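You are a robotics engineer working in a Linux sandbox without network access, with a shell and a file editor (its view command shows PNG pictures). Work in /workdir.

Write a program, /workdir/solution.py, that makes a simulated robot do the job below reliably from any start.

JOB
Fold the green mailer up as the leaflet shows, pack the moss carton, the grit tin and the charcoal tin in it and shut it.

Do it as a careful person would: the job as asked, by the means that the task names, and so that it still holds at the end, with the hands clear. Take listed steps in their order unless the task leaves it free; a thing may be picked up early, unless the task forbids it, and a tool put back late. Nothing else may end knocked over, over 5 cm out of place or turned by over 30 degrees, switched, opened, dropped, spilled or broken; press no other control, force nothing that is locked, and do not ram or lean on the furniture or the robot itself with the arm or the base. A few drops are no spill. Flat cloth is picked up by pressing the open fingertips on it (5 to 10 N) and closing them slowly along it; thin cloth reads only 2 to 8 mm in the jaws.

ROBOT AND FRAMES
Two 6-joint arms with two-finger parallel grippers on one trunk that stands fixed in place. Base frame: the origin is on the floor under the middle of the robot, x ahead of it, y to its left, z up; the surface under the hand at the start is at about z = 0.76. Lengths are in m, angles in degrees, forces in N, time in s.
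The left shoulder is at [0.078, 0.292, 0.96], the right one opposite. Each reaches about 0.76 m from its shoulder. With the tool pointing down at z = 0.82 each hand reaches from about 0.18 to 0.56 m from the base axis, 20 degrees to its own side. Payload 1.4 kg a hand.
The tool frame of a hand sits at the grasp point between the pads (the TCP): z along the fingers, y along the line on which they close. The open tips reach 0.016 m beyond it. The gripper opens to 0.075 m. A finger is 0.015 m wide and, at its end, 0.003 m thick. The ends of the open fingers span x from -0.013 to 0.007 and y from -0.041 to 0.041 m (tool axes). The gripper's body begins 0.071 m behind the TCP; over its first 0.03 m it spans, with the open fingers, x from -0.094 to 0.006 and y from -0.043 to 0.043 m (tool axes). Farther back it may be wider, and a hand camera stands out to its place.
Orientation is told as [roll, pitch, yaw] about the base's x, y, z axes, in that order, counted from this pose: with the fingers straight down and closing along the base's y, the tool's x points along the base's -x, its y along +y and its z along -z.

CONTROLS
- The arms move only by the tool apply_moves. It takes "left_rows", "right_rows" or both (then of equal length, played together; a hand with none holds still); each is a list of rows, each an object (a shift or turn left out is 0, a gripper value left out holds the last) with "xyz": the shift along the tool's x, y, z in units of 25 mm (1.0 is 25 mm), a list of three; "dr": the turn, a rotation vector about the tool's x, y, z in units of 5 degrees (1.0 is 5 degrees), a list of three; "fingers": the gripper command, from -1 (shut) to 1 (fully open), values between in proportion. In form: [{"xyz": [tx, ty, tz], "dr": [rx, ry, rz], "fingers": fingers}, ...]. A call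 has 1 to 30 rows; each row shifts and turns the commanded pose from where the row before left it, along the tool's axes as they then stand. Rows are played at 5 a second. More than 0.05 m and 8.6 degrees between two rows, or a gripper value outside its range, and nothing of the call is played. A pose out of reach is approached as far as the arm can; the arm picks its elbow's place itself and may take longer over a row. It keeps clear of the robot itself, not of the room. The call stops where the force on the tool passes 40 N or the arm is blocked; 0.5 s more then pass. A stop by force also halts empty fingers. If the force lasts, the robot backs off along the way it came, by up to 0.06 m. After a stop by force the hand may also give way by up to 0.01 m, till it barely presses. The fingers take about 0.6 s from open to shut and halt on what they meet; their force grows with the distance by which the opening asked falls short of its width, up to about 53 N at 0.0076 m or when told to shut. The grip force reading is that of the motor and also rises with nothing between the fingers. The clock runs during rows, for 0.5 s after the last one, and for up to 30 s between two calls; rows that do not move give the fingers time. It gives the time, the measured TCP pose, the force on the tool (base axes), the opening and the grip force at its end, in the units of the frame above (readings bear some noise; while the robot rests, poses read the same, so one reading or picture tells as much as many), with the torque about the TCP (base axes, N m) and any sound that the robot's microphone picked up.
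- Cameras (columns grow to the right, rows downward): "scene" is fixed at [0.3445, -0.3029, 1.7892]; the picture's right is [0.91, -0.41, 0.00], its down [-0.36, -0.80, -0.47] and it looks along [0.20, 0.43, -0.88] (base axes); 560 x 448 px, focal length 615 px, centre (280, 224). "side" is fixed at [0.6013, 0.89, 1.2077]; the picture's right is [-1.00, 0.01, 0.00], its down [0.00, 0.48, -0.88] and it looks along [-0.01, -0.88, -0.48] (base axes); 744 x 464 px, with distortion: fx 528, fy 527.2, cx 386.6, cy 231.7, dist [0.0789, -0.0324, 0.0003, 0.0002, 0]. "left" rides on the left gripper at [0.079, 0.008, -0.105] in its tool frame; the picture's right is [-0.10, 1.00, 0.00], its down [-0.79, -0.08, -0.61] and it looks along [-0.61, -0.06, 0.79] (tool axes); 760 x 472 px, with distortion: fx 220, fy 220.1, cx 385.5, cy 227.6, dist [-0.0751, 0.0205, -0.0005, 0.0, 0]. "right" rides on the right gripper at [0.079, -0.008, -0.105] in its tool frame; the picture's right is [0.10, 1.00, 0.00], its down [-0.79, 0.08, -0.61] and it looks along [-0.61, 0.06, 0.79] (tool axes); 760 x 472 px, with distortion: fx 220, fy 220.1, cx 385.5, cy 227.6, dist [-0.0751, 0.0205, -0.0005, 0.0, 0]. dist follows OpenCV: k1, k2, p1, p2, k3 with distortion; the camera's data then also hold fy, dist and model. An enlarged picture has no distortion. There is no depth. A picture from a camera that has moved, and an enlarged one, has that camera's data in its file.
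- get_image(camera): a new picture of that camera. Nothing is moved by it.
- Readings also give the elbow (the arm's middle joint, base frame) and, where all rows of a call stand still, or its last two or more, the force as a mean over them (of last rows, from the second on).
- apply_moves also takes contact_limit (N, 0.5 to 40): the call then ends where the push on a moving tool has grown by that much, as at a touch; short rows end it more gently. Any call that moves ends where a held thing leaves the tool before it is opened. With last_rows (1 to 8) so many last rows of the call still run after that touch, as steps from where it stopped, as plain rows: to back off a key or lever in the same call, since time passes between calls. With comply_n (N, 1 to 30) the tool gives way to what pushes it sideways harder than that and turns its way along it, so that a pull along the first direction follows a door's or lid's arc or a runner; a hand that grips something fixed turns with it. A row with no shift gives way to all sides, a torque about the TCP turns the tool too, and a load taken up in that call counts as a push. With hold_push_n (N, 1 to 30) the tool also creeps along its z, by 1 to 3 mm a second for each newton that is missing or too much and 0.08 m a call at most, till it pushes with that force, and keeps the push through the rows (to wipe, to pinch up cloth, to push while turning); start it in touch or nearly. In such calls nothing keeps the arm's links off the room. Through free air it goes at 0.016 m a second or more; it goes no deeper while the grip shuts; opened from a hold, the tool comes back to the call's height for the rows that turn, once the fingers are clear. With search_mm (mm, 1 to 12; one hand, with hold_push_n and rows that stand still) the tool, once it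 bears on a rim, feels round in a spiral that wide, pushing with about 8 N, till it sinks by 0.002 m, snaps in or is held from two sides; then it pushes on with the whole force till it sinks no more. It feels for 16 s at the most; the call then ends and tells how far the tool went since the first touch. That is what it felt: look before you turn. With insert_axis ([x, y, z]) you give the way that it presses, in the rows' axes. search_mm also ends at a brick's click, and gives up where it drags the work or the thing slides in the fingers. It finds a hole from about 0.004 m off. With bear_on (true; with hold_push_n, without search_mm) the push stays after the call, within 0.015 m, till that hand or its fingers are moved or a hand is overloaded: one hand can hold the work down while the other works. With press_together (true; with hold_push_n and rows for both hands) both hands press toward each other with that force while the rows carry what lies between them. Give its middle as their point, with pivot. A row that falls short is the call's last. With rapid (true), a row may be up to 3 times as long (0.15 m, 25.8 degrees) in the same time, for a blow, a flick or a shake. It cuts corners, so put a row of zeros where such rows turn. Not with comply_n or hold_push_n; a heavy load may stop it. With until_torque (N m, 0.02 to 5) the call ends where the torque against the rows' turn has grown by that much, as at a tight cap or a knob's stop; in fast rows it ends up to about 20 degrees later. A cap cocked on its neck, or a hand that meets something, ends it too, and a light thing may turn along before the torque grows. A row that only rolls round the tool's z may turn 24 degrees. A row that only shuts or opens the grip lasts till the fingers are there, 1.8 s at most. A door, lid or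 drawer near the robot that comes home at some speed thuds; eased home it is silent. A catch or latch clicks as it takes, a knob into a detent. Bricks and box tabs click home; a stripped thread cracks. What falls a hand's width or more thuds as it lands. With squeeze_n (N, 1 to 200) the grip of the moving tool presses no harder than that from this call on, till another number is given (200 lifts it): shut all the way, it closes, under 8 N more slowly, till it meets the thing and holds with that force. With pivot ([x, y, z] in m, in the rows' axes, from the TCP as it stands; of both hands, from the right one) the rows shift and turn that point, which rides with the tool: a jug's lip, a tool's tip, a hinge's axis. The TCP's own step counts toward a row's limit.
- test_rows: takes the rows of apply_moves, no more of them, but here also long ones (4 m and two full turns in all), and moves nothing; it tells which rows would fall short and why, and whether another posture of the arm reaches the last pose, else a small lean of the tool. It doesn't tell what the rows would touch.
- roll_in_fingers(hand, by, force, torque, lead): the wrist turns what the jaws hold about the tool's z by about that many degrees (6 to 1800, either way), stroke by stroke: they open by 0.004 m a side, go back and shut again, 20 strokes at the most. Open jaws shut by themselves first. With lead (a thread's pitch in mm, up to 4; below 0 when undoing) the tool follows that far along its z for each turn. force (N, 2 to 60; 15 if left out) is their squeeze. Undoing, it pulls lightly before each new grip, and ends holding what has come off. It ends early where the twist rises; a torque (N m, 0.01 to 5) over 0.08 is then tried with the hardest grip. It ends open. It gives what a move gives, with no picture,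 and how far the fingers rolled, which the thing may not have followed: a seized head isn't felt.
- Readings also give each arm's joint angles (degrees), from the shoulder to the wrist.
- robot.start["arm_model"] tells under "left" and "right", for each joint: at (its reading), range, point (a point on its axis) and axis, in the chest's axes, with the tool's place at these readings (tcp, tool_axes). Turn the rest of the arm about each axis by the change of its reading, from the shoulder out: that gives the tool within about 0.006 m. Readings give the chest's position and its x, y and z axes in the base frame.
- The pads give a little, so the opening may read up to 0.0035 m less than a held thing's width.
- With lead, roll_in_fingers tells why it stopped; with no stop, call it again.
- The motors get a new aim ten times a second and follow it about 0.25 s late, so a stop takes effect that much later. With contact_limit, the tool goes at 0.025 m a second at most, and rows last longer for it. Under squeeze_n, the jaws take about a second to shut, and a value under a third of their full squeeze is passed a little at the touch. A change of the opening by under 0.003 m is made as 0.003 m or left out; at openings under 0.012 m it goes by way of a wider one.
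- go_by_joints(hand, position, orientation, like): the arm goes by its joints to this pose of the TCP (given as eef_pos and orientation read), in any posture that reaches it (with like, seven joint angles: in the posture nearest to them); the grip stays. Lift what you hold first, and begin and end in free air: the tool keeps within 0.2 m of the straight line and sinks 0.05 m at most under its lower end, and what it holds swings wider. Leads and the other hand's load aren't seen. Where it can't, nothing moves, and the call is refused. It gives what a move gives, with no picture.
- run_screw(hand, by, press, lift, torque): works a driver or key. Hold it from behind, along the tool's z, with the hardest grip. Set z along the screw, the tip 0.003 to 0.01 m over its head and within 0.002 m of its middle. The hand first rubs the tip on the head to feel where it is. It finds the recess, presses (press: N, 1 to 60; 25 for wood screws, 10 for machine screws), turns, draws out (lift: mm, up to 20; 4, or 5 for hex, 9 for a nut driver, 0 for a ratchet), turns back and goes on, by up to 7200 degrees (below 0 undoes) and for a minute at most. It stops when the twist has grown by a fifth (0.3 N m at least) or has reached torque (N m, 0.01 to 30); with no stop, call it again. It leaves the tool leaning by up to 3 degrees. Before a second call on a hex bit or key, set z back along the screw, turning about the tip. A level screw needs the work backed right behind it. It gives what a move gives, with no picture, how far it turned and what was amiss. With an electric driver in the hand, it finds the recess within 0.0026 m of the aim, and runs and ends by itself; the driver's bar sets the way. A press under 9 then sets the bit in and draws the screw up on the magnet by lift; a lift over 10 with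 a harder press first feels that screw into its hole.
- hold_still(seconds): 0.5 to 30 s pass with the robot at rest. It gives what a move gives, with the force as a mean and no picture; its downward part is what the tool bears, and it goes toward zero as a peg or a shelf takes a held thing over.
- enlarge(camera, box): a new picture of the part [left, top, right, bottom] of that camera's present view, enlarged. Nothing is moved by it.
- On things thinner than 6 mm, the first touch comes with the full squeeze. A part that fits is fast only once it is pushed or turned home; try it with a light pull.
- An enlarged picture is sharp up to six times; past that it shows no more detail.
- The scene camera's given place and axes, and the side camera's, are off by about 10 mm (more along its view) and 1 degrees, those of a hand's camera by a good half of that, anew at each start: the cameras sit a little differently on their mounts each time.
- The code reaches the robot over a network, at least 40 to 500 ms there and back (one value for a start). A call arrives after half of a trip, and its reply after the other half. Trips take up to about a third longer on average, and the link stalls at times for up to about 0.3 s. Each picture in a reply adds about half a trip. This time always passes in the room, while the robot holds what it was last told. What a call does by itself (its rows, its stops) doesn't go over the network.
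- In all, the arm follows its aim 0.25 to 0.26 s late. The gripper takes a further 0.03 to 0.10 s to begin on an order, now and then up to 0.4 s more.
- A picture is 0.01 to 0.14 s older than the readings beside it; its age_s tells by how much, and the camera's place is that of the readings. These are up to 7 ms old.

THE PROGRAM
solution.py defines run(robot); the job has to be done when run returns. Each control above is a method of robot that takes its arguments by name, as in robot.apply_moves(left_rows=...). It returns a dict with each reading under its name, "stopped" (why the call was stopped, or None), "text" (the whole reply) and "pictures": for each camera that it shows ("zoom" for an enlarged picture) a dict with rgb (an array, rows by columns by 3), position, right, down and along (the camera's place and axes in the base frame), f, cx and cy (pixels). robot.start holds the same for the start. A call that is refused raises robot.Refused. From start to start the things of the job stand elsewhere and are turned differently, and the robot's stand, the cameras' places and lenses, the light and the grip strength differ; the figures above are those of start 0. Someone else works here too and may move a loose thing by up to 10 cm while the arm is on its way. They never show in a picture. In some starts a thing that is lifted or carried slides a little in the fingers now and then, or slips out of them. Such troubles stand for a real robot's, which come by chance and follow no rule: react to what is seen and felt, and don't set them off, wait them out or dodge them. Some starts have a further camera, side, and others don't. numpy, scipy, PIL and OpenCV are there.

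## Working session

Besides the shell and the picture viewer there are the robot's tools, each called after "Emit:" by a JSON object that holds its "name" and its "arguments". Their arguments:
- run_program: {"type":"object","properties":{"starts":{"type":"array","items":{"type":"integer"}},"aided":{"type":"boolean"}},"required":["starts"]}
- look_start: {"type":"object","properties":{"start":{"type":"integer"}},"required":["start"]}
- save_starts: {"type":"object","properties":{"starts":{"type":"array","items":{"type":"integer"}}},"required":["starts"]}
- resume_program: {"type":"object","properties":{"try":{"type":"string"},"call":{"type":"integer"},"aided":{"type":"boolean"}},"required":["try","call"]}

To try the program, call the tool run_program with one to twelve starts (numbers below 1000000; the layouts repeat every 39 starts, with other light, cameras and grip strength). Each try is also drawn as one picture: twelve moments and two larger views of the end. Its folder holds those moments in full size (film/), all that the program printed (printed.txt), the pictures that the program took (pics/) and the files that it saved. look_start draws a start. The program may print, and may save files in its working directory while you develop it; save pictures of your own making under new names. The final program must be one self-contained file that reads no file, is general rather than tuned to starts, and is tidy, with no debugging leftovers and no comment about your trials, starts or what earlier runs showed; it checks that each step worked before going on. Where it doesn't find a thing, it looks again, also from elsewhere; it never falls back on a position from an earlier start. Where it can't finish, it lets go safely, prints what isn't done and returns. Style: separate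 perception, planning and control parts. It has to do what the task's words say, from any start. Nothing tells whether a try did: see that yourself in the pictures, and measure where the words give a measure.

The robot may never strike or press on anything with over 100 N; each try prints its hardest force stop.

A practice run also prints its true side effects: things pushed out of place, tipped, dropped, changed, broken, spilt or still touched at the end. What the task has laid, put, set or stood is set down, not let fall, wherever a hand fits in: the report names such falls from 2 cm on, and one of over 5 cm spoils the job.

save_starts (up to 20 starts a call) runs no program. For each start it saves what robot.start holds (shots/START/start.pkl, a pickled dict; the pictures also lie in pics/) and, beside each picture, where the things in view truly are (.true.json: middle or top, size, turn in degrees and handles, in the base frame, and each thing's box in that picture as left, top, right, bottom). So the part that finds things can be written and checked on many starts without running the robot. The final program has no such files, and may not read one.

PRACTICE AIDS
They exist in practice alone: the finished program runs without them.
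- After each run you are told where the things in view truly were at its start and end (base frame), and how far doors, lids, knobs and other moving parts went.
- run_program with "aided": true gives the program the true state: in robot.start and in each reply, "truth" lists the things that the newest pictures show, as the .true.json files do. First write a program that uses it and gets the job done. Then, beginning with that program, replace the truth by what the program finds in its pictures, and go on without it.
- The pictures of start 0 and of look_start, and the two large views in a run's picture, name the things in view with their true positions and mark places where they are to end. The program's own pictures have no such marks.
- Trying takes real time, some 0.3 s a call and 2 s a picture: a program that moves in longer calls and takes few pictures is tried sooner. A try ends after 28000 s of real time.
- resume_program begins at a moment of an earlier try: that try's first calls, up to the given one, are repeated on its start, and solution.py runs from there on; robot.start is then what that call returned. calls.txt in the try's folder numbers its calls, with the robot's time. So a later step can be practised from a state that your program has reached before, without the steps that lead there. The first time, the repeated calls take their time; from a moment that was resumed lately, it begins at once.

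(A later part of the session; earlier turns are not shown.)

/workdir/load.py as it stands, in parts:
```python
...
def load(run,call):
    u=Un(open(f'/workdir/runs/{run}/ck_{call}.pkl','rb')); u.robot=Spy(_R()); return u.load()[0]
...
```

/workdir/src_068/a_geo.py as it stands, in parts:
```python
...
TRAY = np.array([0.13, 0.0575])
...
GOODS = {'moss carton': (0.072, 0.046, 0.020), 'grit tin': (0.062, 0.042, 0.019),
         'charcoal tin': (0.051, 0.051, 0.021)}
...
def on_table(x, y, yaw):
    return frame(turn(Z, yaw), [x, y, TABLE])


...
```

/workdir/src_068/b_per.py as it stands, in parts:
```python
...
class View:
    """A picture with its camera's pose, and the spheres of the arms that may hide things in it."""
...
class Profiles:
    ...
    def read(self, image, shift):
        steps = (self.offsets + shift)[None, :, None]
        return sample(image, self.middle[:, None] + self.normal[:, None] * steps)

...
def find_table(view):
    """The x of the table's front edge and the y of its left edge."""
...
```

```bash
cd /workdir && cat src/e_job.py
```

```text
# ======================================================================================
# The job
# ======================================================================================

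Step = collections.namedtuple('Step', 'goal measure wanted needed action')


class Job(Worker):
    """The leaflet's steps, each with the measure that tells whether it has been done."""

    TRIES = 8

    def __init__(self, robot):
        super().__init__(robot)
        self.surveyed = self.goods_known = self.closed = False
        self.station = None  # the mailer's pose for the work
        self.variant = self.furthest = self.shuttings = 0

    def steps(self):
        do = functools.partial

        def fold(goal, name, wanted, needed, action):
            return Step(goal, lambda: self.mailer.angles[name], wanted, needed, action)

        def side(hand):
            return [fold(f'raise the {hand} side wall', f'{hand} outer', 25, 15, do(self.raise_side, hand)),
                    Step(f'lock the {hand} inner wall', lambda: hand in self.latched, 1, 1, do(self.lock_side, hand))]

        return [
            Step('find the mailer and the goods', lambda: self.surveyed, 1, 1, self.take_stock),
            fold('raise the front wall', 'front', 62, 54, self.raise_front),
            Step('set the mailer where both hands reach it', self.at_station, 1, 1, self.set_out),
            fold('lift the lid', 'back', 15, 10, self.lift_back),
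            fold('raise the back wall', 'back', 55, 43, self.swing_back),
            fold('stand the front wall upright', 'front', 81, 62, self.overbend),
            *(fold(f'turn the {name} in', name, 78, 45, do(self.turn_ear, name))
              for name in (f'{hand} {end} ear' for hand in SIDE for end in ('back', 'front'))),
            *side('right'), *side('left'),
            Step('find the goods', lambda: self.goods_known, 1, 1, self.check_goods),
            *(Step(f'pack the {name}', do(self.stowed, name), 2, 1, do(self.pack, name)) for name in GOODS),
            fold('bend the tuck flap', 'tuck', 40, 25, self.bend_tuck),
            *(fold(f'bend the {hand} wing', f'{hand} wing', 84, 76, do(self.curl_wing, hand))
              for hand in ('right', 'left', 'right')),
            Step('shut the lid', lambda: self.closed, 1, 1, self.shut)]

    def work(self):
        """Always do the first step that is not done; one that is nearly done is tried twice at most."""
        steps, tries = self.steps(), collections.Counter()
        while not self.closed:
            index = next(index for index, step in enumerate(steps) if step.measure() < (
                step.wanted if index >= self.furthest and tries[index] < 2 else step.needed))
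            self.furthest = max(self.furthest, index)
            if tries[index] >= self.TRIES:
                raise Trouble(f'could not {steps[index].goal}')
            tries[index] += self.attempt(steps[index])

    def attempt(self, step):
        """Do a step, and tidy up if it goes wrong. Returns for how much of a try that counts."""
        try:
            step.action()
            return 1
        except Trouble as trouble:
            print(f'While trying to {step.goal}: {trouble}.')
            if isinstance(trouble, NoWay) and self.station is not None:
                self.station, self.variant = None, self.variant + 1
            self.goods_known &= len(self.room.contents) == len(GOODS) and 'pack' not in step.goal
            with contextlib.suppress(Trouble):
                self.recover() if self.surveyed else self.withdraw()
            return 0.4 if isinstance(trouble, Moved) else 1

    def undone(self):
        return list(dict.fromkeys(step.goal for step in self.steps() if step.measure() < step.needed))

    # The blank

    def take_stock(self):
        if not self.hands.cameras:
            self.survey()
        self.look()
        self.find_goods()
        self.surveyed = True

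    def lay_out(self):
        """Slide the blank to where a finger gets at its front edge."""
        shift = self.room.prying_place(self.mailer)
        goal = self.mailer.pose[:3, 3] + shift
        for _ in range(3):
            if norm(shift) < 0.012:
                break
            self.perform(first_of(self.options, SIDE, [[drag_ways(self.mailer, shift)]], [ANY_POSTURE])[0])
            shift = goal - self.mailer.pose[:3, 3]
        self.release()

    def floor_holds(self, hand, later, spots, force):
        """Strokes that press the floor on the table, clear of the mailer's later states."""
        variants = [press_ways(self.mailer, (u, SIDE[hand] * v), force, later) for u, v in spots]
        return self.options(hand, variants, ANY_POSTURE, alone=True)

    def edge_options(self, hand, build, pitches, alone=False):
        """Strokes that work on the front wall's edge."""
        return self.finger_options(hand, lambda finger: [build(self.mailer, SIDE[hand] * v, finger) for v in (28, 50)],
                                   pitches, around(0, 20, 5), alone)

    def lever(self, hands):
        """Bend the flat front wall up so far that a finger gets under it."""
        stroke = first_of(lambda peak, hand: self.edge_options(
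            hand, functools.partial(lever_ways, peak=peak), either(2.5)), (32, 27), hands)[0]
        self.approach(stroke)
        self.hands.follow(stroke.part(0, 4))
        self.hands.grip(stroke.hand, 0, 7, squeeze_n=12)
        if self.hands.width(stroke.hand) < 0.055:
            raise Trouble('the finger has slid over the edge of the front wall')
        self.hands.follow(stroke.part(4, 10), rest=4, squeeze_n=8)
        self.hands.follow(stroke.part(10), squeeze_n=200)
        self.mailer = stroke.ways[-1].mailer
        self.look('front')

    def wedge_team(self, force, hand):
        """A stroke that holds the floor down, and one that raises the front wall beside it."""
        works = self.edge_options(hand, wedge_ways, around(22, 3, 3), alone=True)
        later, spots = [self.mailer.folded({'front': 135})], itertools.product((12, 24), (0, 20, 45))
        return self.planner.team(self.floor_holds(OTHER[hand], later, spots, force), works)

    def raise_front(self):
        """Lever the front wall's edge off the table, then raise the wall against a held floor."""
        self.release()
        if self.mailer.angles['front'] < 15:
            self.lay_out()
        hands = ['left', 'right'][::1 if yaw_of(self.mailer.pose) < 25 else -1]
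        for least in (8, 5):
            if self.mailer.angles['front'] < least:
                self.lever(hands)
        if self.mailer.angles['front'] < 4:
            raise Trouble('the front wall has sprung back flat')
        self.release()
        hold, work = first_of(self.wedge_team, (22, 17, 13, 10), hands)
        self.press_on('floor', hold)
        self.look()
        self.perform(work.moved(self.mailer.pose @ inverse(work.ways[0].mailer.pose)), 'front')

    def wall_grips(self, hand, angles=(), moves=(), spots=(30, 55), slant=25):
        """Strokes that grip the front wall, turn it to angles, and make moves with the mailer."""
        variants = [front_grip_ways(self.mailer, SIDE[hand] * v, angles) for v in spots]
        return self.options(hand, [carrying(ways, moves) for ways in variants],
                            postures(self.mailer.pose, either(0), around(-SIDE[hand] * slant, 30, 5), either(-90, 90)))

    def at_station(self):
        if self.shuttings and self.mailer.angles['lid'] > 25:
            return True
        return self.station is not None and (self.hold is not None or self.mailer.distance(self.station) < 0.06)

    def set_out(self):
        """Take the mailer by its front wall and slide it to a good place."""
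        self.release()
        station = self.room.work_place(self.mailer, 0 if self.latched else 12, self.variant)
        if self.mailer.angles['back'] < 15:
            stations = [self.room.work_place(self.mailer, yaw, self.variant) for yaw in (12, 17, 7)]
            station = max(stations, key=self.lift_room)
        for _ in range(2):
            if self.mailer.distance(station) > 0.015:
                moves = slide(self.mailer.pose, station)
                grips = first_of(functools.partial(self.wall_grips, moves=moves), ('right', 'left'))
                self.grip('carry', grips[0], len(moves))
                self.let_go()
                self.look()
        self.station = station

    # Back wall, front wall and ears

    def lift_options(self, flat, slant):
        """Strokes that slip a finger under the lid's corner; the flatter it lies, the less it drags the blank."""
        tipped = flat.moved(rolled(flat, 'left', 11, 130) @ flat.pose)
        slip = [lid_way(flat, 0, 0, out, 248).but(mailer=tipped) for out in (42, -4)]
        choices = postures(flat.pose, around(15, 20, 5), around(-slant, 4, 4), around(5, 15, 5))
        return self.options('left', [slip + lift_ways(flat)], choices, alone=True)

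    def lift_room(self, station):
        """How well the lid can be lifted with the mailer at a station."""
        with contextlib.suppress(NoWay):
            return round(self.lift_options(self.mailer.level.moved(station), 62)[0].score / 0.004)
        return -np.inf

    def lift_back(self):
        """Tip the blank so that the left hand gets astride the lid, then lift the lid against a held floor."""
        self.release()
        flat, roll = self.mailer.level, rolled(self.mailer, 'left', 11, 130)
        works = first_of(self.lift_options, [flat], (62, 58, 54))
        spots = ((20, 20), (20, 45), (-10, 20), (20, 65), (-10, 65), (-25, 65))
        press, work = self.planner.team(self.floor_holds('right', [flat.folded({'back': 84})], spots, 15), works)
        self.grip('front', self.planner.team(self.wall_grips('right', moves=[roll]), [work.part(0, 2)])[0])
        self.approach(work)
        self.tilt(roll)
        self.hands.follow(work.part(0, 2))
        self.tilt()
        self.let_go()
        self.mailer = flat
        self.go('right', press.poses[0], 0)
        self.hands.follow(press.part(1, 4))
        self.hold = Hold('floor', press, press.ways[3])
        self.look()
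        self.worked.update(['back', 'lid'])
        self.hands.run(work.along(*lift_ways(flat.moved(self.mailer.pose))))
        self.mailer = self.mailer.folded({'back': 30})
        self.look('back')

    def side_holds(self):
        """Strokes that press the right side wall on the table, clear of the front and back walls as they swing."""
        later = [self.mailer.folded({name: angle}) for name, angle in (
            ('back', 100), ('back', 135), ('front', 110), ('front', 140), ('front', 165))]
        variants = [press_ways(self.mailer, (u, -v), 16, later, 0.06) for u in (-15, 5) for v in (150, 180)]
        return self.options('right', variants, postures(
            self.mailer.pose, around(10, 30, 15), around(30, 20), around(0, 90, 30)), alone=True)

    def hold_side(self):
        if not self.holds('side', 'right'):
            if self.hold is not None:
                self.let_go() if self.holds('floor', 'right') else self.release()
            self.press_on('side', self.side_holds()[0])
            self.look()

    def swing_back(self):
        """Swing the back wall so far past upright that it springs back to nearly upright."""
        self.hold_side()
        choices = postures(self.mailer.pose, around(15, 30), around(-54, 12, 4), around(0, 30))
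        work = first_of(lambda peak: self.options('left', [swing_ways(self.mailer, peak)], choices), (134, 128, 122))[0]
        self.perform(work, 'back')

    def overbend(self):
        """Push the front wall so far past upright that it springs back to upright."""
        self.hold_side()
        variants = [fold_ways(self.mailer, 'front', (-110, v), 162, sag=0.012, dwell=12) for v in (25, -25)]
        self.perform(self.options('left', variants, ANY_POSTURE)[0], 'front', 'left front ear', 'right front ear')

    def hold_upright(self, hand):
        """Grip the front wall, hold it upright and press the mailer on the table by it."""
        if not self.holds('upright', hand):
            self.release()
            moves = [rolled(self.mailer, 'right', 13, 110)] if hand == 'left' else []
            self.grip('upright', self.wall_grips(hand, (89,), moves, (45, 30), 32)[0], 1)
            self.bear_down()
            self.look()

    def turn_ear(self, name):
        hand = name.split()[0]
        self.hold_upright(OTHER[hand])
        choices = postures(self.mailer.pose, around(18, 30, 6), around(-SIDE[hand] * 32, 18, 6),
                           around(SIDE[hand] * 65, 48, 12))
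        work = first_of(lambda peak: self.options(hand, [ear_ways(self.mailer, name, peak)], choices),
                        (158, 150, 142))[0]
        self.perform(work, name, *['back'] * ('back' in name))

    # Side walls

    def hold_right_wall(self):
        """Grip the finished right wall, and slide the mailer by it to where the left hand has room."""
        if not self.holds('wall', 'right'):
            self.release()
            station = self.room.work_place(self.mailer, 0, self.variant)
            moves = slide(self.mailer.pose, station)
            moves.append(moves[-1] @ rolled(self.mailer, 'left', 13, 95))
            variants = [side_grip_ways(self.mailer, 'right', u) for u in (0, -10, 10, 20)]
            grips = self.options('right', [carrying(ways, moves) for ways in variants],
                                 postures(self.mailer.pose, around(45, 15, 5), either(0), either(0)))
            self.grip('wall', grips[0], len(moves) - 1)
            self.station = station
            self.look()

    def raise_side(self, hand):
        """Tip the mailer so that a hand gets under its side, and swing the outer wall up."""
        if hand == 'right':
            self.hold_upright('left')
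            self.turn_wall('front', -5)
        else:
            self.hold_right_wall()
        roll = rolled(self.mailer, hand, 13, 110 if hand == 'right' else 95)
        lifted = self.mailer.moved(roll @ self.mailer.pose)
        work = self.options(hand, [heave_ways(self.mailer, lifted, hand, u) for u in (0, -10, 10)], postures(
            self.mailer.pose, around(10, 30), around(-SIDE[hand] * 50, 10, 5), around(0, 30, 15)))[0]
        self.approach(work)
        self.tilt(roll)
        self.hands.follow(work.part(0, 2))
        self.tilt()
        self.bear_down()
        self.worked.update(side_parts(hand))
        self.hands.follow(work.part(2))
        self.mailer = self.mailer.folded({f'{hand} outer': 40})
        if hand == 'right':
            self.turn_wall('front', 5)
            self.bear_down()
        self.look(f'{hand} outer', f'{hand} top')

    def hold_back_ear(self):
        """Stand the back wall up by its left ear, so that the right inner wall passes the ears."""
        choices = postures(self.mailer.pose, around(40, 15, 5), either(0), either(0))
        self.grip('ear', self.options('left', [ear_grip_ways(self.mailer, 'left')], choices)[0], 2)
        self.bear_down(8)
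        self.look()
        if abs(self.mailer.angles['back'] - NEARLY_UPRIGHT) > 2:
            self.turn_wall('back', np.clip(NEARLY_UPRIGHT - self.mailer.angles['back'], -4, 2))
            self.bear_down(8)

    def lock_side(self, hand):
        """Roll an inner wall down; the clicks of its tabs tell that it is locked."""
        if not self.hands.clicks:
            self.roll_over(hand)
        if not self.hands.clicks:
            raise Trouble('the tabs have not clicked into their slots')
        self.latched.add(hand)
        self.hands.clicks = 0
        self.mailer = self.mailer.folded(dict.fromkeys(side_parts(hand), 90) | {'front': 89, 'back': 90})
        self.release()

    def roll_over(self, hand):
        """Turn an inner wall over the ears and latch it, while the other hand holds the mailer."""
        if hand == 'left':
            self.hold_right_wall()
            self.bear_down()
        elif self.mailer.angles['right top'] + self.mailer.angles['right inner'] < 90:
            self.hold_upright('left')
        else:
            self.release()
            self.hold_back_ear()
        ears = {f'{hand} {end} ear': 90 for end in ('front', 'back')}
        work = self.options(hand, [roll_over_ways(self.mailer.folded(ears), hand)],
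                            postures(self.mailer.pose, either(44), either(0), either(0)))[0]
        self.approach(work)
        self.hands.follow(work.part(0, 8))
        self.mailer = self.mailer.folded(ears | {f'{hand} outer': 88, f'{hand} top': 65, f'{hand} inner': 35})
        if self.holds('upright', 'left'):
            self.let_go()
            self.look()
            self.hold_back_ear()
        else:
            self.look()
        work = work.along(*roll_over_ways(self.mailer, hand))
        self.hands.run(work.part(8, -1))
        self.latch(work.part(-1))

    def latch(self, pinch):
        """Pinch a rolled wall and press on it with the palm till both tabs click, and leave it."""
        hands, hand, way = self.hands, pinch.hand, pinch.ways[0].but(push=0 * Z)
        low = way.but(place=carry(pinch.poses[0], PALM) + 0.001 * Z, point=PALM, speed=0.06)
        deeper = [above(way, -angle / 2000, swing=turn(self.mailer.along(Y), angle)) for angle in (14, 10, 6, 0)]
        deep = next((deep for deep in deeper if hands.reaches(pinch.along(deep))), way)
        hands.follow(pinch, rest=4)
        for attempt, (squeeze, force) in enumerate(((6, 20), (4, 23), (6, 22), (9, 24))):
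            if attempt == 2:
                hands.follow(pinch.along(low.but(opening=0.034), low.but(opening=0.034, push=-14 * Z)), rest=4)
            for lower in (deep, deep.but(push=-4 * Z)):
                if hands.width(hand) > 0.0115 and hands.reaches(pinch.along(lower)):
                    hands.follow(pinch.along(way.but(opening=0.04), lower.but(opening=0.04), lower), rest=4)
            if not 0.007 < hands.width(hand) < 0.0115:
                break
            with contextlib.suppress(Bump):
                hands.follow(pinch.along(*palm_ways(low, force)), rest=0, squeeze_n=squeeze)
            if hands.clicks >= 2:
                break
            if self.holds('ear', 'left'):
                self.turn_wall('back', (-3, 0, 4, 0)[attempt])
                self.bear_down(8)
            hands.follow(pinch.along(low), rest=4, squeeze_n=200)
        hands.follow(pinch.along(low.but(opening=0.016), way.but(opening=0.03)), squeeze_n=200)
        hands.follow(pinch.along(above(way, 0.07, opening=0.03, speed=0.08)))

    # Packing

    def check_goods(self):
        self.release()
        self.find_goods()
        self.goods_known = True

    def stowed(self, name):
        """2 if a good is in its berth, 1 if it is elsewhere in the mailer, else 0."""
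        return 1 + in_berth(name, self.room.contents[name]) if name in self.room.contents else 0

    def grasps(self, hand, variants):
        """The best stroke for each tilt of the tool against a good."""
        other = self.hands.balls(OTHER[hand])
        strokes = ranked([stroke for ways in variants for stroke in self.planner.strokes(hand, ways, GRASPS, other)])
        return {stroke.rotation.tobytes(): stroke for stroke in strokes[::-1]}

    def picks(self, hand, name, pose, build=pick_ways):
        return self.grasps(hand, [build(self.mailer, name, pose @ frame(turn(Z, spin)))
                                  for spin in range(0, 360, 20 if name in ROUND else 180)])

    def plan_packing(self, hand, name):
        """Strokes that pick a good up and stow it, or else set it down where it can be picked up so."""
        headings = -SIDE[hand] * np.arange(25, 56, 5) if name in ROUND else [0]
        stows = self.grasps(hand, [stow_ways(self.mailer, name, heading) for heading in headings])
        picks = first_of(lambda roll: self.picks(hand, name, self.room.poses(self.mailer)[name],
                                                 functools.partial(pick_ways, roll=roll)), (0, 7, -7, 14, -14))
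        with contextlib.suppress(NoWay):
            return *matching(picks, stows), True
        for spot in itertools.islice(self.room.free_spots(name, self.mailer), 40):
            with contextlib.suppress(NoWay):
                matching(self.picks(hand, name, spot), stows)
                return *matching(picks, self.picks(hand, name, spot, set_down_ways)), False
        raise NoWay(f'the {name} is out of reach')

    def pack(self, name):
        """Take a good to its berth; if that goes wrong with the good in the hand, put it back."""
        self.release()
        pick, put, stowing = first_of(lambda hand: self.plan_packing(hand, name), ('right', 'left'))
        pick = self.pick_up(name, pick)
        try:
            self.hands.follow(pick.part(2).but(opening=0))
            self.put_down(name, put, stowing)
        except Trouble:
            if self.hands.laden and self.hands.width(pick.hand) > 0.03:
                self.put_down(name, pick.along(*put_ways(*[pick.ways[1].but(opening=GOODS[name][1])] * 2, 0.05)), False)
            raise
        finally:
            self.hands.laden = False
        self.check_goods()

    def pick_up(self, name, pick):
        """Look at a good from just above it and grip it. Returns the stroke as it was corrected."""
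        hand, planned = pick.hand, self.room.poses(self.mailer)[name]
        self.go(hand, pick.poses[0], pick.ways[0].opening, rest=2)
        pose, sureness = locate_good([self.hands.view(hand)], name, planned, self.room, self.mailer)
        shift = (pose - planned)[:3, 3]
        if sureness < 0.15 or norm(shift) > 0.016 or abs(wrap(yaw_of(pose) - yaw_of(planned), 180)) > 15:
            raise Moved(f'the {name} has been moved')
        pick = pick.moved(frame(place=shift))
        self.hands.follow(pick.part(0, 2))
        self.hands.grip(hand, 0, 7, squeeze_n=20)
        if abs(self.hands.width(hand) - GOODS[name][1]) > 0.008:
            raise Trouble(f'the fingers have missed the {name}')
        self.hands.laden = True
        self.room.note(name, None, self.mailer)
        return pick

    def put_down(self, name, put, stowing):
        """Carry a good to where a stroke sets it down; a berth is looked at once more from above it."""
        hand = put.hand
        for _ in range(3):
            self.go(hand, put.poses[0], 0, load=0.03)
            planned = self.mailer.pose
            if stowing:
                self.look()
                put = put.moved(self.mailer.pose @ inverse(planned))
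            if self.mailer.distance(planned) < 0.009:
                break
        if self.hands.width(hand) < 0.03:
            raise Trouble(f'the {name} has slipped out of the fingers')
        self.hands.follow(put.part(0, 3).but(opening=0))
        self.hands.follow(put.part(3, 5).but(opening=0))
        self.hands.laden = False
        self.hands.grip(hand, put.ways[5].opening, 3, squeeze_n=200)
        self.room.note(name, frame(put.ways[4].swing, put.ways[4].place - GRASP_HEIGHT), self.mailer)
        self.hands.follow(put.part(6))

    # Closing

    def hold_rim(self, hand, works):
        """Press the mailer down by its front wall, clear of the other hand's work; returns the best stroke for that."""
        if self.holds('rim', hand):
            with contextlib.suppress(NoWay):
                return works()[0]
        self.release()
        grips = self.wall_grips(hand, spots=(20, 10, 30, 42), slant=35)
        self.grip('rim', self.planner.team(grips, works(alone=True))[0])
        self.bear_down()
        self.look()
        return works()[0]

    def tuck_options(self, alone=False):
        variants = [twist_ways(self.mailer, v, give, peak)
                    for give, peak in ((18, 110), (22, 108), (22, 102)) for v in (-40, -10)]
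        choices = postures(self.mailer.pose, either(0), around(30, 30, 5), either(-90, 90))
        return self.options('right', variants, choices, alone)

    def wing_options(self, hand, alone=False):
        return self.finger_options(hand, lambda finger: [curl_ways(self.mailer, hand, finger, 156)],
                                   around(0, 10), around(-SIDE[hand] * 68, 16, 4), alone)

    def shut_options(self, hand):
        ride = 0.0065 if self.shuttings < 2 else np.inf
        return self.finger_options(
            hand, lambda finger: [shut_ways(self.mailer, finger, SIDE[hand] * v, ride) for v in (10, 35)],
            either(0), around(-SIDE[hand] * 20, 20, 5))

    def bend_tuck(self):
        """Grip the tuck flap and bend it so far that it stays bent."""
        work = self.hold_rim('left', self.tuck_options)
        self.approach(work)
        self.hands.follow(work.part(0, 2))
        self.hands.grip('right', 0)
        if self.hands.width('right') < 0.0008:
            raise Trouble('the fingers have missed the tuck flap')
        self.worked.update(['tuck', 'lid'])
        self.hands.follow(work.part(2, 9), rest=6)
        self.hands.follow(work.part(9, 11))
        self.hands.grip('right', work.ways[-1].opening, 3)
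        self.hands.follow(work.part(12))
        self.mailer = work.ways[-1].mailer
        self.look('lid', 'tuck')

    def curl_wing(self, hand):
        """Bend a wing of the lid so far that it springs back to square."""
        work = self.hold_rim(OTHER[hand], functools.partial(self.wing_options, hand))
        self.approach(work)
        self.worked.add(f'{hand} wing')
        self.hands.run(work, 0.018)
        self.mailer = work.ways[-1].mailer
        self.look(f'{hand} wing')

    def shut(self):
        """Press the lid home. Touch tells whether it got there, and sight whether it has stayed down."""
        self.release()
        work = first_of(self.shut_options, ('right', 'left'))[0]
        self.approach(work)
        self.shuttings += 1
        self.hands.run(work.part(0, -4), 0.022)
        self.hands.follow(work.part(-4, -2), rest=7)
        pressed = work.ways[-3]
        gap = (self.hands.tip(work.hand, pressed.point) - pressed.place)[2]
        self.hands.follow(work.part(-2))
        self.mailer = pressed.mailer
        self.withdraw()
        self.look('lid', 'tuck')
        if self.mailer.angles['lid'] > 70:
            self.closed = gap < 0.01
            self.mailer = pressed.mailer.moved(self.mailer.pose).folded({'lid': np.clip(93 - 800 * gap, 70, 90)})


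def run(robot):
    """Do the job, and leave the hands clear of the mailer however it ends."""
    job = Job(robot)
    try:
        job.work()
    except Trouble as trouble:
        print(f'Giving up: {trouble}. Not done: {"; ".join(job.undone())}.')
    with contextlib.suppress(Trouble):
        job.release()
```

```bash
cd /workdir && sed -n 296,535p src/c_plan.py
```

```text
                break
            team, score = [hold], hold.score
            for task in tasks:
                pick, pick_score = None, -np.inf
                for work, balls in task:
                    if work.score > pick_score:
                        spare = sphere_gaps(*balls, *held) - self.APART
                        if spare > 0 and work.score + min(spare - 0.015, 0) / 2 > pick_score:
                            pick, pick_score = work, work.score + min(spare - 0.015, 0) / 2
                team, score = team + [pick], score + pick_score
            if score > best_score:
                best, best_score = team, score
        if best is None:
            raise NoWay('the hands would be in the way of each other')
        return best

    def path(self, hand, start, goal, opening, mailer, other, load=0.):
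        """Closely spaced joint angles that lead from one posture to another, or None."""
        arm = self.arms[hand]
        ends = np.array([start, goal])
        poses = arm.base @ arm.forward(ends)
        keep = np.maximum(self.keep + 0.008, 0.014)
        keep[:2] += load
        allowed = np.minimum(self.margins(hand, ends, opening, mailer, other, keep=keep), 0)[:, None] - 0.002

        def clear(joints):
            tips = carry(arm.base @ arm.forward(joints), TIP)
            away = norm(tips[:, None] - carry(poses, TIP))
            bound = np.maximum(allowed + 0.15 * away, np.minimum(allowed + 0.4 * away, -0.013)).min(2)
            return (self.margins(hand, joints, opening, mailer, other, keep=keep) >= np.minimum(bound, 0)).all(0)

        def travel(joints, others):
            return norm(arm.balls(joints, 0)[0][..., ::9, :] - arm.balls(others, 0)[0][..., ::9, :]).max(-1)

        def leg(a, b, spacing):
            return np.linspace(a, b, int(travel(a, b) / spacing) + 2)

        if clear(leg(start, goal, 0.008)).all():
            return leg(start, goal, 0.02)
        for count, scatter in ((40, 1), (120, 1.5), (240, 2.5)):
            nodes = self.stopovers(arm, ends, poses, count, scatter)
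            nodes = np.vstack([ends, nodes[clear(nodes)]])
            marks = arm.balls(nodes, 0)[0][:, ::9]
            lengths = norm(marks[:, None] - marks).max(-1) + 0.03
            checked = set()
            for _ in range(6 * count):
                before = dijkstra(lengths, indices=1, return_predecessors=True)[1]
                if before[0] < 0:
                    break
                route = [0]
                while route[-1] != 1:
                    route.append(before[route[-1]])
                for i, j in zip(route, route[1:]):
                    if (i, j) not in checked and not clear(leg(nodes[i], nodes[j], 0.008)).all():
                        lengths[i, j] = lengths[j, i] = np.inf
                        break
                    checked.add((i, j))
                else:
                    return np.vstack([leg(nodes[i], nodes[j], 0.02) for i, j in zip(route, route[1:])])
        return None

    def survey_poses(self, hand, blank, seat, other, count=6):
        """Poses like those of the work, as unlike as can be, from which a hand sees the blank."""
        arm, draw = self.arms[hand], lambda low, high: self.random.uniform(low, high, 600)
        rotations = lean(draw(-15, 40), -arm.side * draw(-10, 55), draw(-100, 100))
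        tips = np.c_[draw(0.32, 0.55), blank.pose[1, 3] + draw(-0.14, 0.14), TABLE + draw(0.07, 0.15)]
        poses = frame(rotations, tips - rotations @ TIP)
        poses = poses[arm.leeway(arm.solve(poses)) > 10]
        poses = poses[self.margins(hand, arm.solve(poses), WIDE, blank, other).min(0) > 0.03]
        rays = unit(carry(inverse(poses @ seat)[:, None], carry(blank.pose, EDGES.points[EDGES.cut][::6])))
        seen = ((abs(rays[..., 0]) < 1.5 * rays[..., 2]) & (abs(rays[..., 1]) < 0.95 * rays[..., 2])).mean(1)
        poses = poses[np.argsort(-seen)[:max(count, len(poses) // 2)]]
        joints = arm.solve(poses) * [1.5, 1, 1, 1, 1, 0.5]
        chosen = [0]
        while len(chosen) < count:
            chosen.append(norm(joints[:, None] - joints[chosen]).min(1).argmax())
        return poses[sorted(chosen, key=lambda i: joints[i, 5])]

    def stopovers(self, arm, ends, poses, count, scatter):
        """Postures to pass through: drawn back from either end, or raised between them."""
        drawn = [frame(place=distance * way) @ pose for pose in poses
                 for way in (Z, -pose[:3, 2], unit(Z - pose[:3, 2]), unit(Z - X), unit(Z + arm.side * Y))
                 for distance in (0.03, 0.06, 0.1, 0.16, 0.22)]
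        shares = np.clip(self.random.uniform(-0.3, 1.3, (count, 1)), 0, 1)
        joints = ends[0] + shares * (ends[1] - ends[0])
        joints[:, 3:] += self.random.normal(0, 10 * scatter, (count, 3))
        shifts = self.random.normal([-0.02, 0.03 * arm.side, 0.08], 0.04 * scatter, (count, 3))
        nodes = arm.joints_at(np.vstack([drawn, frame(place=shifts) @ arm.base @ arm.forward(joints)]))
        return nodes[arm.leeway(nodes) > 3]


# Planning: the waypoints of each fold, of packing and of closing

CREASE = 0.9  # N m that one metre of fresh crease takes before it gives
HOLD = 0.032  # opening with which the fingers come down over a wall
GENTLE = 0.022  # m/s at which a tip may meet the table
NEARLY_UPRIGHT = 87  # a wall that leans inward is in the way of the side walls' tops
STAGES = 4  # waypoints of a slide


def springs_to(peak):
    """The angle at which a crease comes to rest after it was bent to another."""
    return 0.62 * peak - 9


def resistance(name, radius, start, angle):
    """The force, at a distance from a crease that rests at one angle, that holds it at another."""
    share = np.clip((angle - start) / max(20, 1.5 * start), 0, 1 - max(angle, 0) / 400)
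    return share * CREASE * np.ptp(PANELS[name].outline @ PANELS[name].axis) / radius


def above(way, rise, **changes):
    return way.but(place=way.place + rise * Z, **changes)


def press_ways(mailer, spot, force, later=(), height=0.025):
    """Come down on a flat panel and press on it, clear of the mailer's later states too."""
    place, touch = mailer.at(*spot, 3), ['floor', 'left outer', 'right outer', 'table']
    landed = Way(place, mailer.level, 0, -2 * Z, touch, -Z, speed=GENTLE)
    return [Way(place + height * Z, mailer.level), above(landed, 0.005, push=0 * Z, speed=0.06), landed,
            *(landed.but(mailer=state.level, push=-force * Z, speed=0.06) for state in (mailer, *later))]


def drag_ways(mailer, shift):
    """Press on the flat blank and slide it along, against its friction on the table."""
    ways = press_ways(mailer, (0, 0), 10)
    start, moved = ways[-1], mailer.moved(frame(place=shift) @ mailer.pose)
    pull = start.but(push=start.push + 5 * unit(shift), speed=0.08)
    end = start.but(place=start.place + shift, mailer=moved, speed=0.08)
    return [*ways, pull, end.but(push=pull.push, checks=3), end, Way(end.place + 0.02 * Z, moved)]


def front_grip_ways(mailer, v, angles=()):
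    """Come down over the front wall, grip it and turn it to the given angles."""
    def way(angle, slant=0., height=36, opening=0.):
        turned = mailer.folded({'front': angle})
        return Way(turned.at(-56.5 - height, v, 0, 'front'), turned, opening, touch=['front'],
                   swing=turn(mailer.along(Y), angle + slant - 90))

    start = mailer.angles['front']
    slant = np.clip(80 - start, 0, 8)
    over = way(start, slant, 64, HOLD)
    return [over.but(place=over.place + 0.022 * Z, touch=()), way(start, slant, 36, HOLD), way(start + slant),
            *map(way, angles)]


def side_grip_ways(mailer, hand, u):
    """Come down over a finished side wall and grip it."""
    touch = side_parts(hand)
    return [Way(mailer.at(u, SIDE[hand] * 89.9, z), mailer, opening, touch=touch * (z < 70))
            for z, opening in ((82, 0.04), (32, 0.04), (32, 0))]


def ear_grip_ways(mailer, hand):
    """Come down over a back ear, grip it, and stand the back wall up by it."""
    ear = f'{hand} back ear'
    upright = mailer.folded({'back': NEARLY_UPRIGHT, ear: max(mailer.angles[ear], 88)})

    def way(share, height=35, opening=0.):
        state = mailer.folded({name: mailer.angles[name] + share * (upright.angles[name] - mailer.angles[name])
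                               for name in ('back', ear)})
        return Way(state.at(56.5 + height, SIDE[hand] * 124, 0, ear), state, opening, touch=[ear] * (height < 70),
                   swing=state.frames[ear][:3, :3] @ upright.frames[ear][:3, :3].T, speed=0.06)

    return [way(0, 84, HOLD), way(0, 35, HOLD), way(0), way(0.5), way(1)]


def carried(way, move):
    """The waypoint of a gripping hand after it has moved the mailer."""
    return Way(carry(move, way.place), way.mailer.moved(move @ way.mailer.pose), touch=way.touch,
               swing=move[:3, :3] @ way.swing)


def carrying(ways, moves):
    """The waypoints of a grip and of moves made with it; the end of a slide is checked."""
    return ways + [carried(ways[-1], move).but(checks=3 * (index == STAGES - 1)) for index, move in enumerate(moves)]


def slide(start, goal):
    """The moves that lead the mailer in stages from one pose to another."""
    return [blend(start, goal, share) @ inverse(start) for share in np.linspace(0, 1, STAGES + 1)[1:]]


def rolled(mailer, hand, angle, pivot):
    """The move that raises one side of the mailer."""
    return hinge(mailer.at(0, -SIDE[hand] * pivot), mailer.along(X), SIDE[hand] * angle)


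def fold_ways(mailer, name, spot, goal, touch=(), sag=0., dwell=0.5):
    """Push a panel round its crease with the shut tips, hold it there, and let it spring back.

    Where the fingers' flanks may touch the panels, the tips pass lower by up to sag.
    """
    panel, start = PANELS[name], mailer.angles[name]
    radius = norm(np.cross(mm(*spot, 0) - panel.point, panel.axis))
    rest = max(start, springs_to(min(goal, 150)))

    def way(angle, standoff=0., loaded_from=start):
        state = mailer.folded({name: angle})
        facing = state.frames[name][:3, 2]
        place = state.at(*spot, panel=name) - facing * (CARD / 2 + standoff) - sag * cosd(min(angle, 90)) * Z
        flank = [name] if standoff == 0 and goal - angle > 45 else []
        return Way(place, state, push=resistance(name, radius, loaded_from, angle) * facing,
                   touch=[*touch, *flank], facing=facing)

    angles = np.linspace(start, goal, int((goal - start) / 20) + 2)
    return [way(start, 0.02 + sag), *map(way, angles[:-1]), way(goal).but(checks=4, dwell=dwell),
            way((goal + rest) / 2, 0, rest), way(rest, 0, rest), way(rest, 0.014 + sag, rest)]


def lever_ways(mailer, v, finger, peak):
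    """Stand one finger on the floor, pinch the front wall's edge with the other, and tip the hand."""
    far = TIP - finger * 0.035 * Y

    def way(angle, height=0, force=0, reach=0, opening=WIDE, speed=0.05):
        swing = turn(mailer.along(Y), angle)
        return Way(mailer.at(-51.5, v, 3 + height) - swing @ mailer.along(mm(reach, 0, 0)),
                   mailer.folded({'front': angle}), opening, -force * Z, ['floor', 'front', 'table'],
                   swing=swing, point=far + finger * mm(0, reach, 0), speed=speed)

    return [way(0, 25), way(0, 5), way(0, 0, 5, 36, speed=GENTLE), way(0, 0, 18, 14),
            *(way(a, 0, 19, 10 - min(2 * a, 28), 0, 0.03) for a in np.linspace(3, peak, 6)),
            way(peak, 0, 16), way(peak), way(peak, 30).but(mailer=mailer.folded({'front': springs_to(peak)}))]


def wedge_ways(mailer, v, finger, goal=132):
    """Raise the front wall from under its edge on the slanted inner face of an open finger."""
    opening, start = 0.055, max(mailer.angles['front'], 0)
    depth = np.clip(64 * sind(start) - 2, 5, 12)

    def way(angle, force=0., back=0., lower=depth, speed=0.05):
        out, up = mailer.along([-cosd(angle), 0, sind(angle)]), mailer.along([sind(angle), 0, cosd(angle)])
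        on_edge = 0.0642 * out + mailer.along(mm(0.3 * lower, 0, -lower))
        on_face = 0.053 * out - CARD / 2 * up + mailer.along(mm(0, 0, 1.5))
        place = mailer.at(-56.5, v, 0) + on_edge + np.clip((angle - 50) / 30, 0, 1) * (on_face - on_edge)
        grip = 2.8 / np.tan(np.radians(min(22 + angle, 90))) * (back == 0)
        return Way(place - mailer.along(mm(back, 0, 0)), mailer.folded({'front': angle}), opening,
                   force * up - grip * out, ['front', 'left front ear', 'right front ear', 'table'],
                   point=TIP + finger * opening / 2 * Y, speed=speed)
```

```bash
cd /workdir && export OMP_NUM_THREADS=1 && cat src/d_work.py; grep -n "def find_table" -A6 src/*.py; ls -d runs/* tries/* 2>/dev/null | tail -20; ls
```

```text
# Control: looking, moving and holding at the mailer

PARK = {'left': frame(Arm.DOWN, [0.30, 0.37, 1.02]), 'right': frame(Arm.DOWN, [0.30, -0.35, 1.02])}
LOOKOUTS = [(0.30, 0.35, 1.02), (0.40, 0.17, 1.02), (0.36, 0.47, 1.02), (0.30, 0.08, 1.04)]  # x, y to its own side, z
CREASE_RANGES = {'front': (0, 110), 'back': (0, 100), 'lid': (-10, 92), 'tuck': (0, 110)} | {
    f'{hand} {part}': span for hand in SIDE for part, span in (
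        ('front ear', (-50, 110)), ('back ear', (-20, 110)), ('outer', (0, 90)), ('top', (0, 100)),
        ('inner', (0, 100)), ('wing', (0, 110)))}

Hold = collections.namedtuple('Hold', 'kind stroke way')


class Worker:
    """Keeps track of how things stand, and takes the hands to their work and away from it."""

    def __init__(self, robot):
        self.hands = Hands(robot)
        self.arms = self.hands.arms
        start = {name: View(picture) for name, picture in robot.start['pictures'].items()}
        self.seats = {hand: inverse(self.hands.read_pose(hand)) @ start[hand].pose for hand in SIDE}
        self.scene, self.views = start['scene'], []
        self.planner = Planner(self.arms, Room(*find_table(self.scene)))
        self.mailer = Mailer(on_table(5, 0, 0))
        self.hold = None
        self.worked, self.latched = set(), set()  # creases that were bent, and sides that are locked

    @property
    def room(self):
        return self.planner.room

    # Looking

    def survey(self):
        """Find the blank, and measure the arms and cameras against it."""
        for hand in SIDE:
            self.park(hand)
        blank = self.find_blank()
        sightings, mounts = [], {}
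        for hand in SIDE:
            views = []
            for pose in self.planner.survey_poses(hand, blank, self.seats[hand], self.hands.balls(OTHER[hand])):
                self.go(hand, pose, WIDE, rest=2)
                views.append(self.hands.view(hand))
                camera, information, fit = camera_from_blank(views[-1], blank, [0.02] * 3 + [3] * 3)
                if fit > 0.5:
                    sightings.append((hand, self.hands.read_pose(hand), camera, information))
            mounts[hand] = mount_from_fingers(views[:3], self.seats[hand])
            self.park(hand)
            before, self.scene = self.scene, self.hands.view('scene')
            if blank_shift(before, self.scene, blank) > 0.003:
                raise Moved('the blank has been moved')
            if sum(sighting[0] == hand for sighting in sightings) < 4:
                raise Trouble(f'the {hand} camera does not see the blank')
        self.mailer = calibrate(self.arms, sightings, mounts, self.seats, blank)
        self.scene.pose = self.hands.cameras['scene'] = camera_from_blank(
            self.scene, self.mailer, [0.015] * 3 + [1.5] * 3, (14, 8, 5, 3, 2))[0]
        self.planner.room = Room(*find_table(self.scene))

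    def find_blank(self):
        for _ in self.lookouts(SIDE):
            self.scene = self.hands.view('scene')
            blank, share = find_blank([self.scene])
            if share > 0.5:
                return blank
        raise Trouble('the flat mailer is not to be seen')

    def lookouts(self, hands):
        """Take hands to one place after another, from which they see and at which they hide other things."""
        for index, place in enumerate(LOOKOUTS):
            for hand in hands:
                if index == 0:
                    self.park(hand)
                elif index < 3 or hand == 'right':
                    self.go(hand, frame(Arm.DOWN, np.multiply(place, [1, SIDE[hand], 1])), rest=2)
            yield

    def close_up(self, place, half=110):
        """An enlarged picture from the scene camera."""
        reach, size = np.array([half, 0.8 * half]), np.array(self.scene.rgb.shape[1::-1])
        middle = np.clip(self.scene.pixels(place), reach, size - reach).round()
        return self.hands.view('scene', np.r_[middle - reach, middle + reach].astype(int).tolist())

    def spreads(self, guess):
        """By how much each crease that is still free may be off its angle in a guessed state."""
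        fixed = [name for hand in self.latched for name in side_parts(hand)] + ['floor'] * (guess.angles['floor'] == 0)
        spreads = {name: 4 if name in ('floor', 'back', 'lid') else 6 if name in self.worked else 2.5
                   for name in PANELS if name not in fixed}
        return spreads | ({'front': 2, 'back': 2} if self.latched else {})

    def guesses(self, expected, changed):
        """The expected state, and others that it may be mistaken for: tipped back on the lid, or bent higher up."""
        level = expected.level
        tips = (12, 24) if self.hold is None and 'back' in self.worked and level.angles['back'] < 40 else ()
        tops = [name for name in changed if name.endswith('top') and level.angles[name] < 25]
        return [level, *(level.folded({'floor': tip, 'back': tip}) for tip in tips),
                *(level.folded({name: 55}) for name in tops)]

    def look(self, *changed):
        """Fit the mailer's state to new pictures; the named creases may be at any angle."""
        self.worked.update(changed)

        def fit(guess, names):
            spreads = self.spreads(guess)
            return sight_mailer(self.views, guess, spreads, {
                name: span for name, span in CREASE_RANGES.items() if name in names and spreads.get(name, 0) > 2})

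        def sight(expected, names):
            return max((fit(guess, names) for guess in self.guesses(expected, names)), key=lambda result: result.score)

        self.views = [self.close_up(self.mailer.at(40, 0, 60)), *map(self.hands.view, SIDE)]
        sighting = sight(self.mailer, changed)
        if sighting.agreement < 0.55:
            moved = self.mailer if self.hold else relocated(self.hands.view('scene'), self.mailer, 2, 60)
            self.views[0] = self.close_up(moved.at(40, 0, 60))
            sighting = max(sighting, sight(moved, self.worked), key=lambda result: result.agreement)
        if sighting.agreement < 0.35:
            raise Trouble('the mailer is not seen as it should be')
        self.mailer = sighting.mailer
        return sighting.agreement

    def find_goods(self):
        """Find the goods and their tray; goods that are known to be in the mailer may stay unseen."""
        room, views, found = self.room, [], {}
        for _ in self.lookouts(['right']):
            views += [self.hands.view('scene'), self.hands.view('right'), *self.views[:2]]
            for name, rough in find_goods(views, room, self.mailer).items():
                pose, sureness = locate_good(views, name, rough, room, self.mailer)
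                if sureness > 0.3:
                    found[name] = pose
            unseen = [name for name in GOODS if name not in found and name not in room.contents]
            tray = find_tray(found)
            if not unseen and (tray is not None or room.tray is not None):
                break
        for name, pose in found.items():
            room.note(name, pose, self.mailer)
        room.tray = room.tray if tray is None else tray
        if unseen:
            raise Trouble(f'the {unseen[0]} is not to be seen')

    # Choosing

    def options(self, hand, variants, choices, alone=False):
        """The strokes for variants of waypoints, best first; unless alone, clear of the other arm as it stands."""
        other = None if alone else self.hands.balls(OTHER[hand])
        strokes = [stroke for rank, ways in enumerate(variants)
                   for stroke in self.planner.strokes(hand, ways, (choices[0], choices[1] + 0.5 * rank), other)]
        return ranked(strokes)

    def finger_options(self, hand, build, pitches, rolls, alone=False):
        """The strokes that one finger leads, with the fingers one behind the other and either in front."""
        other = None if alone else self.hands.balls(OTHER[hand])
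        return ranked([stroke for finger in (-1, 1) for ways in build(finger) for stroke in self.planner.strokes(
            hand, ways, postures(self.mailer.pose, pitches, rolls, either(90 * finger)), other)])

    # Moving

    def go(self, hand, pose, opening=None, rest=1, load=0.):
        """Take a hand to a pose through free air."""
        opening = self.hands.opening[hand] if opening is None else opening
        start, goal = self.hands.joints(hand), self.arms[hand].joints_at(pose)
        other = self.hands.balls(OTHER[hand])
        if not sphere_gaps(*self.arms[hand].balls(goal, opening), *other) > Planner.APART / 2:
            raise NoWay(f'the {hand} hand cannot get there')
        for width in (opening, self.hands.opening[hand]):
            path = self.planner.path(hand, start, goal, width, self.mailer, other, load)
            if path is not None:
                return self.hands.travel(hand, path, width, rest)
        raise NoWay(f'the {hand} hand finds no free way')

    def parked(self, hand):
        return norm(self.hands.tip(hand) - carry(PARK[hand], TIP)) < 0.045

    def park(self, hand):
        """Take a hand out of the way of the work and of the scene camera."""
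        if not self.parked(hand):
            self.go(hand, PARK[hand], rest=2)
        if hand in self.hands.adrift or self.hands.astray(hand):
            self.hands.anchor(hand, PARK[hand][:3, 3])

    def approach(self, stroke):
        """Go to the start of a stroke, and make sure that a loose mailer is still where it was."""
        self.go(stroke.hand, stroke.poses[0], stroke.ways[0].opening)
        if self.hold is None:
            planned = self.mailer
            self.look()
            if self.mailer.distance(planned.pose) > 0.009:
                raise Moved('the mailer has been moved')
            self.mailer = planned

    def perform(self, stroke, *changed):
        """Make a stroke, and look at the creases that it changes."""
        self.approach(stroke)
        self.worked.update(changed)
        self.hands.run(stroke)
        self.mailer = stroke.ways[-1].mailer
        self.look(*changed)

    # Holding

    def holds(self, kind, hand):
        return self.hold is not None and (self.hold.kind, self.hold.stroke.hand) == (kind, hand)

    def press_on(self, kind, stroke):
        self.approach(stroke)
        self.hands.follow(stroke.part(1, 4))
        self.hold = Hold(kind, stroke, stroke.ways[3])
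        self.mailer = self.mailer.level

    def grip(self, kind, stroke, moves=0):
        """Take hold of a wall, and make the stroke's first moves with it."""
        self.approach(stroke)
        self.hands.follow(stroke.part(0, 2))
        self.hands.grip(stroke.hand, 0)
        if not 0.0008 < self.hands.width(stroke.hand) < 0.0135:
            raise Trouble(f'the {stroke.hand} hand has not got hold of the wall')
        self.hands.run(stroke.part(2, 3 + moves))
        self.hold = Hold(kind, stroke, stroke.ways[2 + moves])
        self.mailer = self.hold.way.mailer

    def tilt(self, move=np.eye(4)):
        """Move the gripped mailer away from where it stands, or back there."""
        self.hands.follow(self.hold.stroke.along(carried(self.hold.way, move).but(speed=0.04)))

    def bear_down(self, force=12):
        """Press the gripped mailer on the table, as hard as the arm's give allows."""
        _, stroke, way = self.hold
        share = min(0.09 / self.arms[stroke.hand].lag(way.poses(stroke.rotation), -force * Z), 1)
        self.hands.follow(stroke.along(way.but(push=-share * force * Z, speed=0.04)))

    def turn_wall(self, name, angle):
        """Turn the front or the back wall by an angle, in the hand that grips it."""
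        way = self.hold.way
        turned = way.mailer.folded({name: way.mailer.angles[name] + angle})
        move = turned.frames[name] @ inverse(way.mailer.frames[name])
        self.hold = self.hold._replace(way=carried(way, move).but(mailer=turned))
        self.mailer = self.mailer.folded({name: self.mailer.angles[name] + angle})
        self.tilt()

    def let_go(self):
        """Take the load off, open the fingers, and leave the way the hand came."""
        _, stroke, way = self.hold
        first, second = stroke.ways[:2]
        loose = Way(way.place, way.mailer, first.opening, facing=way.facing, swing=way.swing)
        if self.hands.push[stroke.hand].any():
            self.hands.follow(stroke.along(loose.but(opening=way.opening, speed=0.05)), rest=1)
        if loose.opening != way.opening:
            self.hands.grip(stroke.hand, loose.opening, 3)
        self.hold = None
        back = way.swing @ first.swing.T @ (first.place - second.place)
        self.hands.follow(stroke.along(loose.but(place=way.place + back, facing=0 * Z)), rest=0)

    def release(self):
        """Take both hands away from the mailer, the one that holds it last, and look at it."""
        if self.hold is not None:
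            self.park(OTHER[self.hold.stroke.hand])
            self.let_go()
        if not all(map(self.parked, SIDE)):
            self.withdraw()
            self.look()

    def withdraw(self, hands=SIDE):
        """Park hands; one that finds no way first draws back a little."""
        for attempt, hand in itertools.product(range(5), hands):
            try:
                self.park(hand)
            except Trouble:
                if attempt:
                    pose = self.hands.pose(hand)
                    self.hands.ease(hand, frame(place=0.04 * unit(Z - pose[:3, 2])) @ pose)

    def recover(self):
        """After a mishap: take both hands away, one that holds the mailer last, and see how things stand."""
        holders = [self.hold.stroke.hand] if self.hold else []
        for hands in ([hand for hand in SIDE if hand not in holders], holders):
            for hand in hands:
                self.hands.slacken(hand)
            if not all(map(self.parked, hands)):
                with contextlib.suppress(Trouble):
                    self.look(*self.worked)
            self.withdraw(hands)
        self.hold = None
        for _ in self.lookouts(SIDE):
            with contextlib.suppress(Trouble):
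                self.look(*self.worked)
                return self.withdraw()
        raise Trouble('the mailer is not to be seen')
src/b_per.py:299:def find_table(view):
src/b_per.py-300-    """The x of the table's front edge and the y of its left edge."""
src/b_per.py-301-    cell = 0.004
src/b_per.py-302-    xs, ys = np.arange(0.08, 0.75, cell), np.arange(-0.65, 0.85, cell)
src/b_per.py-303-    rgb, framed = view.from_above(xs, ys)
src/b_per.py-304-    colour, light = chroma(rgb), np.log(rgb[..., 0] + 8)
src/b_per.py-305-    warm = framed & (colour[..., 0] < -0.15) & (xs[:, None] > 0.4) & (abs(ys - 0.1) < 0.35)
runs/067_start46
runs/067_start47
runs/067_start48
runs/067_start50
runs/067_start52
runs/067_start53
runs/067_start56
runs/067_start61
runs/068_start25
runs/068_start26
runs/068_start27
runs/068_start28
runs/068_start29
runs/068_start30
runs/068_start31
runs/068_start32
runs/068_start33
runs/068_start34
runs/068_start35
runs/068_start36
__pycache__
a.png
a_.py
b.png
dev.py
e1.py
e18.py
ed.py
f1.txt
f2.txt
fake.py
fall
fall.txt
final_068.py
layouts.pkl
lg
lk.py
load.py
mk
mont.py
o1.txt
o2.txt
o3.txt
o4.txt
old
old2
ov.py
pics
pk.py
pr
rt.py
runs
shots
sm
solution.py
src
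src_059
src_064
src_065
src_066
src_067
src_068
start0
t1.py
t2.py
t4.py
t5.py
t6.py
tg.py
v
vw.py
x1.py
x2.py
```

```bash
cd /workdir && export OMP_NUM_THREADS=1 && cat > addlay.py <<'EOF'
import sys,pickle,glob,json
exec(''.join(open(f).read() for f in sorted(glob.glob('src/*.py'))))
L=pickle.load(open('layouts.pkl','rb'))
for st in map(int,sys.argv[1].split(',')):
    S=pickle.load(open(f'shots/{st}/start.pkl','rb'))
    T={}
    for f in glob.glob(f'shots/{st}/pics/*.true.json'):
        for t in json.load(open(f))['things']: T[t['name']]=t
    fr,le=find_table(View(S['pictures']['scene']))
    m=T['green mailer']; tr=T['goods tray']
    goods={n:(T[n]['centre'],T[n]['yaw']) for n in GOODS}
    L[st]=dict(front=fr,left=le,blank=on_table(*m['centre'][:2],m['yaw']+90),tray=on_table(*tr['centre'][:2],tr['yaw']-90),goods=goods)
    print(st,round(fr,3),round(le,3),m['centre'],m['yaw']+90,tr['centre'],tr['yaw'],goods)
pickle.dump(L,open('layouts.pkl','wb'))
print(TRAY)
EOF
python3 addlay.py 26,28,29,30,33,34,37,38
(python3 fake.py 28,33,37 -e > f1.txt 2>&1 &) ; python3 fake.py 26,38,29 -e > f2.txt 2>&1; sleep 20; cat f1.txt f2.txt; for s in 26 28 33; do echo == $s; cat runs/068_start$s/printed.txt; done
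```

```text
Traceback (most recent call last):
  File "/workdir/fake.py", line 89, in <module>
    r=R(); r.start=pickle.load(open(f'shots/{st}/start.pkl','rb')); j=FakeJob(r); j.hands.__class__=FakeHands; j.lay=L[st]; out=[]
                                                                                                                     ~^^^^
KeyError: 28
Traceback (most recent call last):
  File "/workdir/fake.py", line 89, in <module>
    r=R(); r.start=pickle.load(open(f'shots/{st}/start.pkl','rb')); j=FakeJob(r); j.hands.__class__=FakeHands; j.lay=L[st]; out=[]
                                                                                                                     ~^^^^
KeyError: 26
== 26
While trying to lock the right inner wall: no hand gets at the place.
While trying to pack the grit tin: no hand gets at the place.
While trying to shut the lid: the fingers are held back.
Giving up: could not shut the lid. Not done: shut the lid.
== 28
While trying to raise the front wall: stopped in row 8 (left hand): the force on the tool passed its limit at 40 N (the readings are from after the stop); the commanded pose is now the measured one.
While trying to lock the left inner wall: no hand gets at the place.
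While trying to lock the left inner wall: no hand gets at the place.
While trying to lock the left inner wall: no hand gets at the place.
While trying to lock the left inner wall: no hand gets at the place.
While trying to pack the grit tin: no hand gets at the place.
While trying to pack the grit tin: no hand gets at the place.
While trying to pack the grit tin: no hand gets at the place.
While trying to pack the grit tin: no hand gets at the place.
Giving up: could not set the mailer where both hands reach it. Not done: set the mailer where both hands reach it; find the goods; pack the grit tin; pack the charcoal tin; bend the tuck flap; bend the right wing; bend the left wing; shut the lid.
== 33
While trying to lock the right inner wall: no hand gets at the place.
Traceback (most recent call last):
  File "/workdir/addlay.py", line 10, in <module>
    m=T['green mailer']; tr=T['goods tray']
                            ~^^^^^^^^^^^^^^
KeyError: 'goods tray'
```

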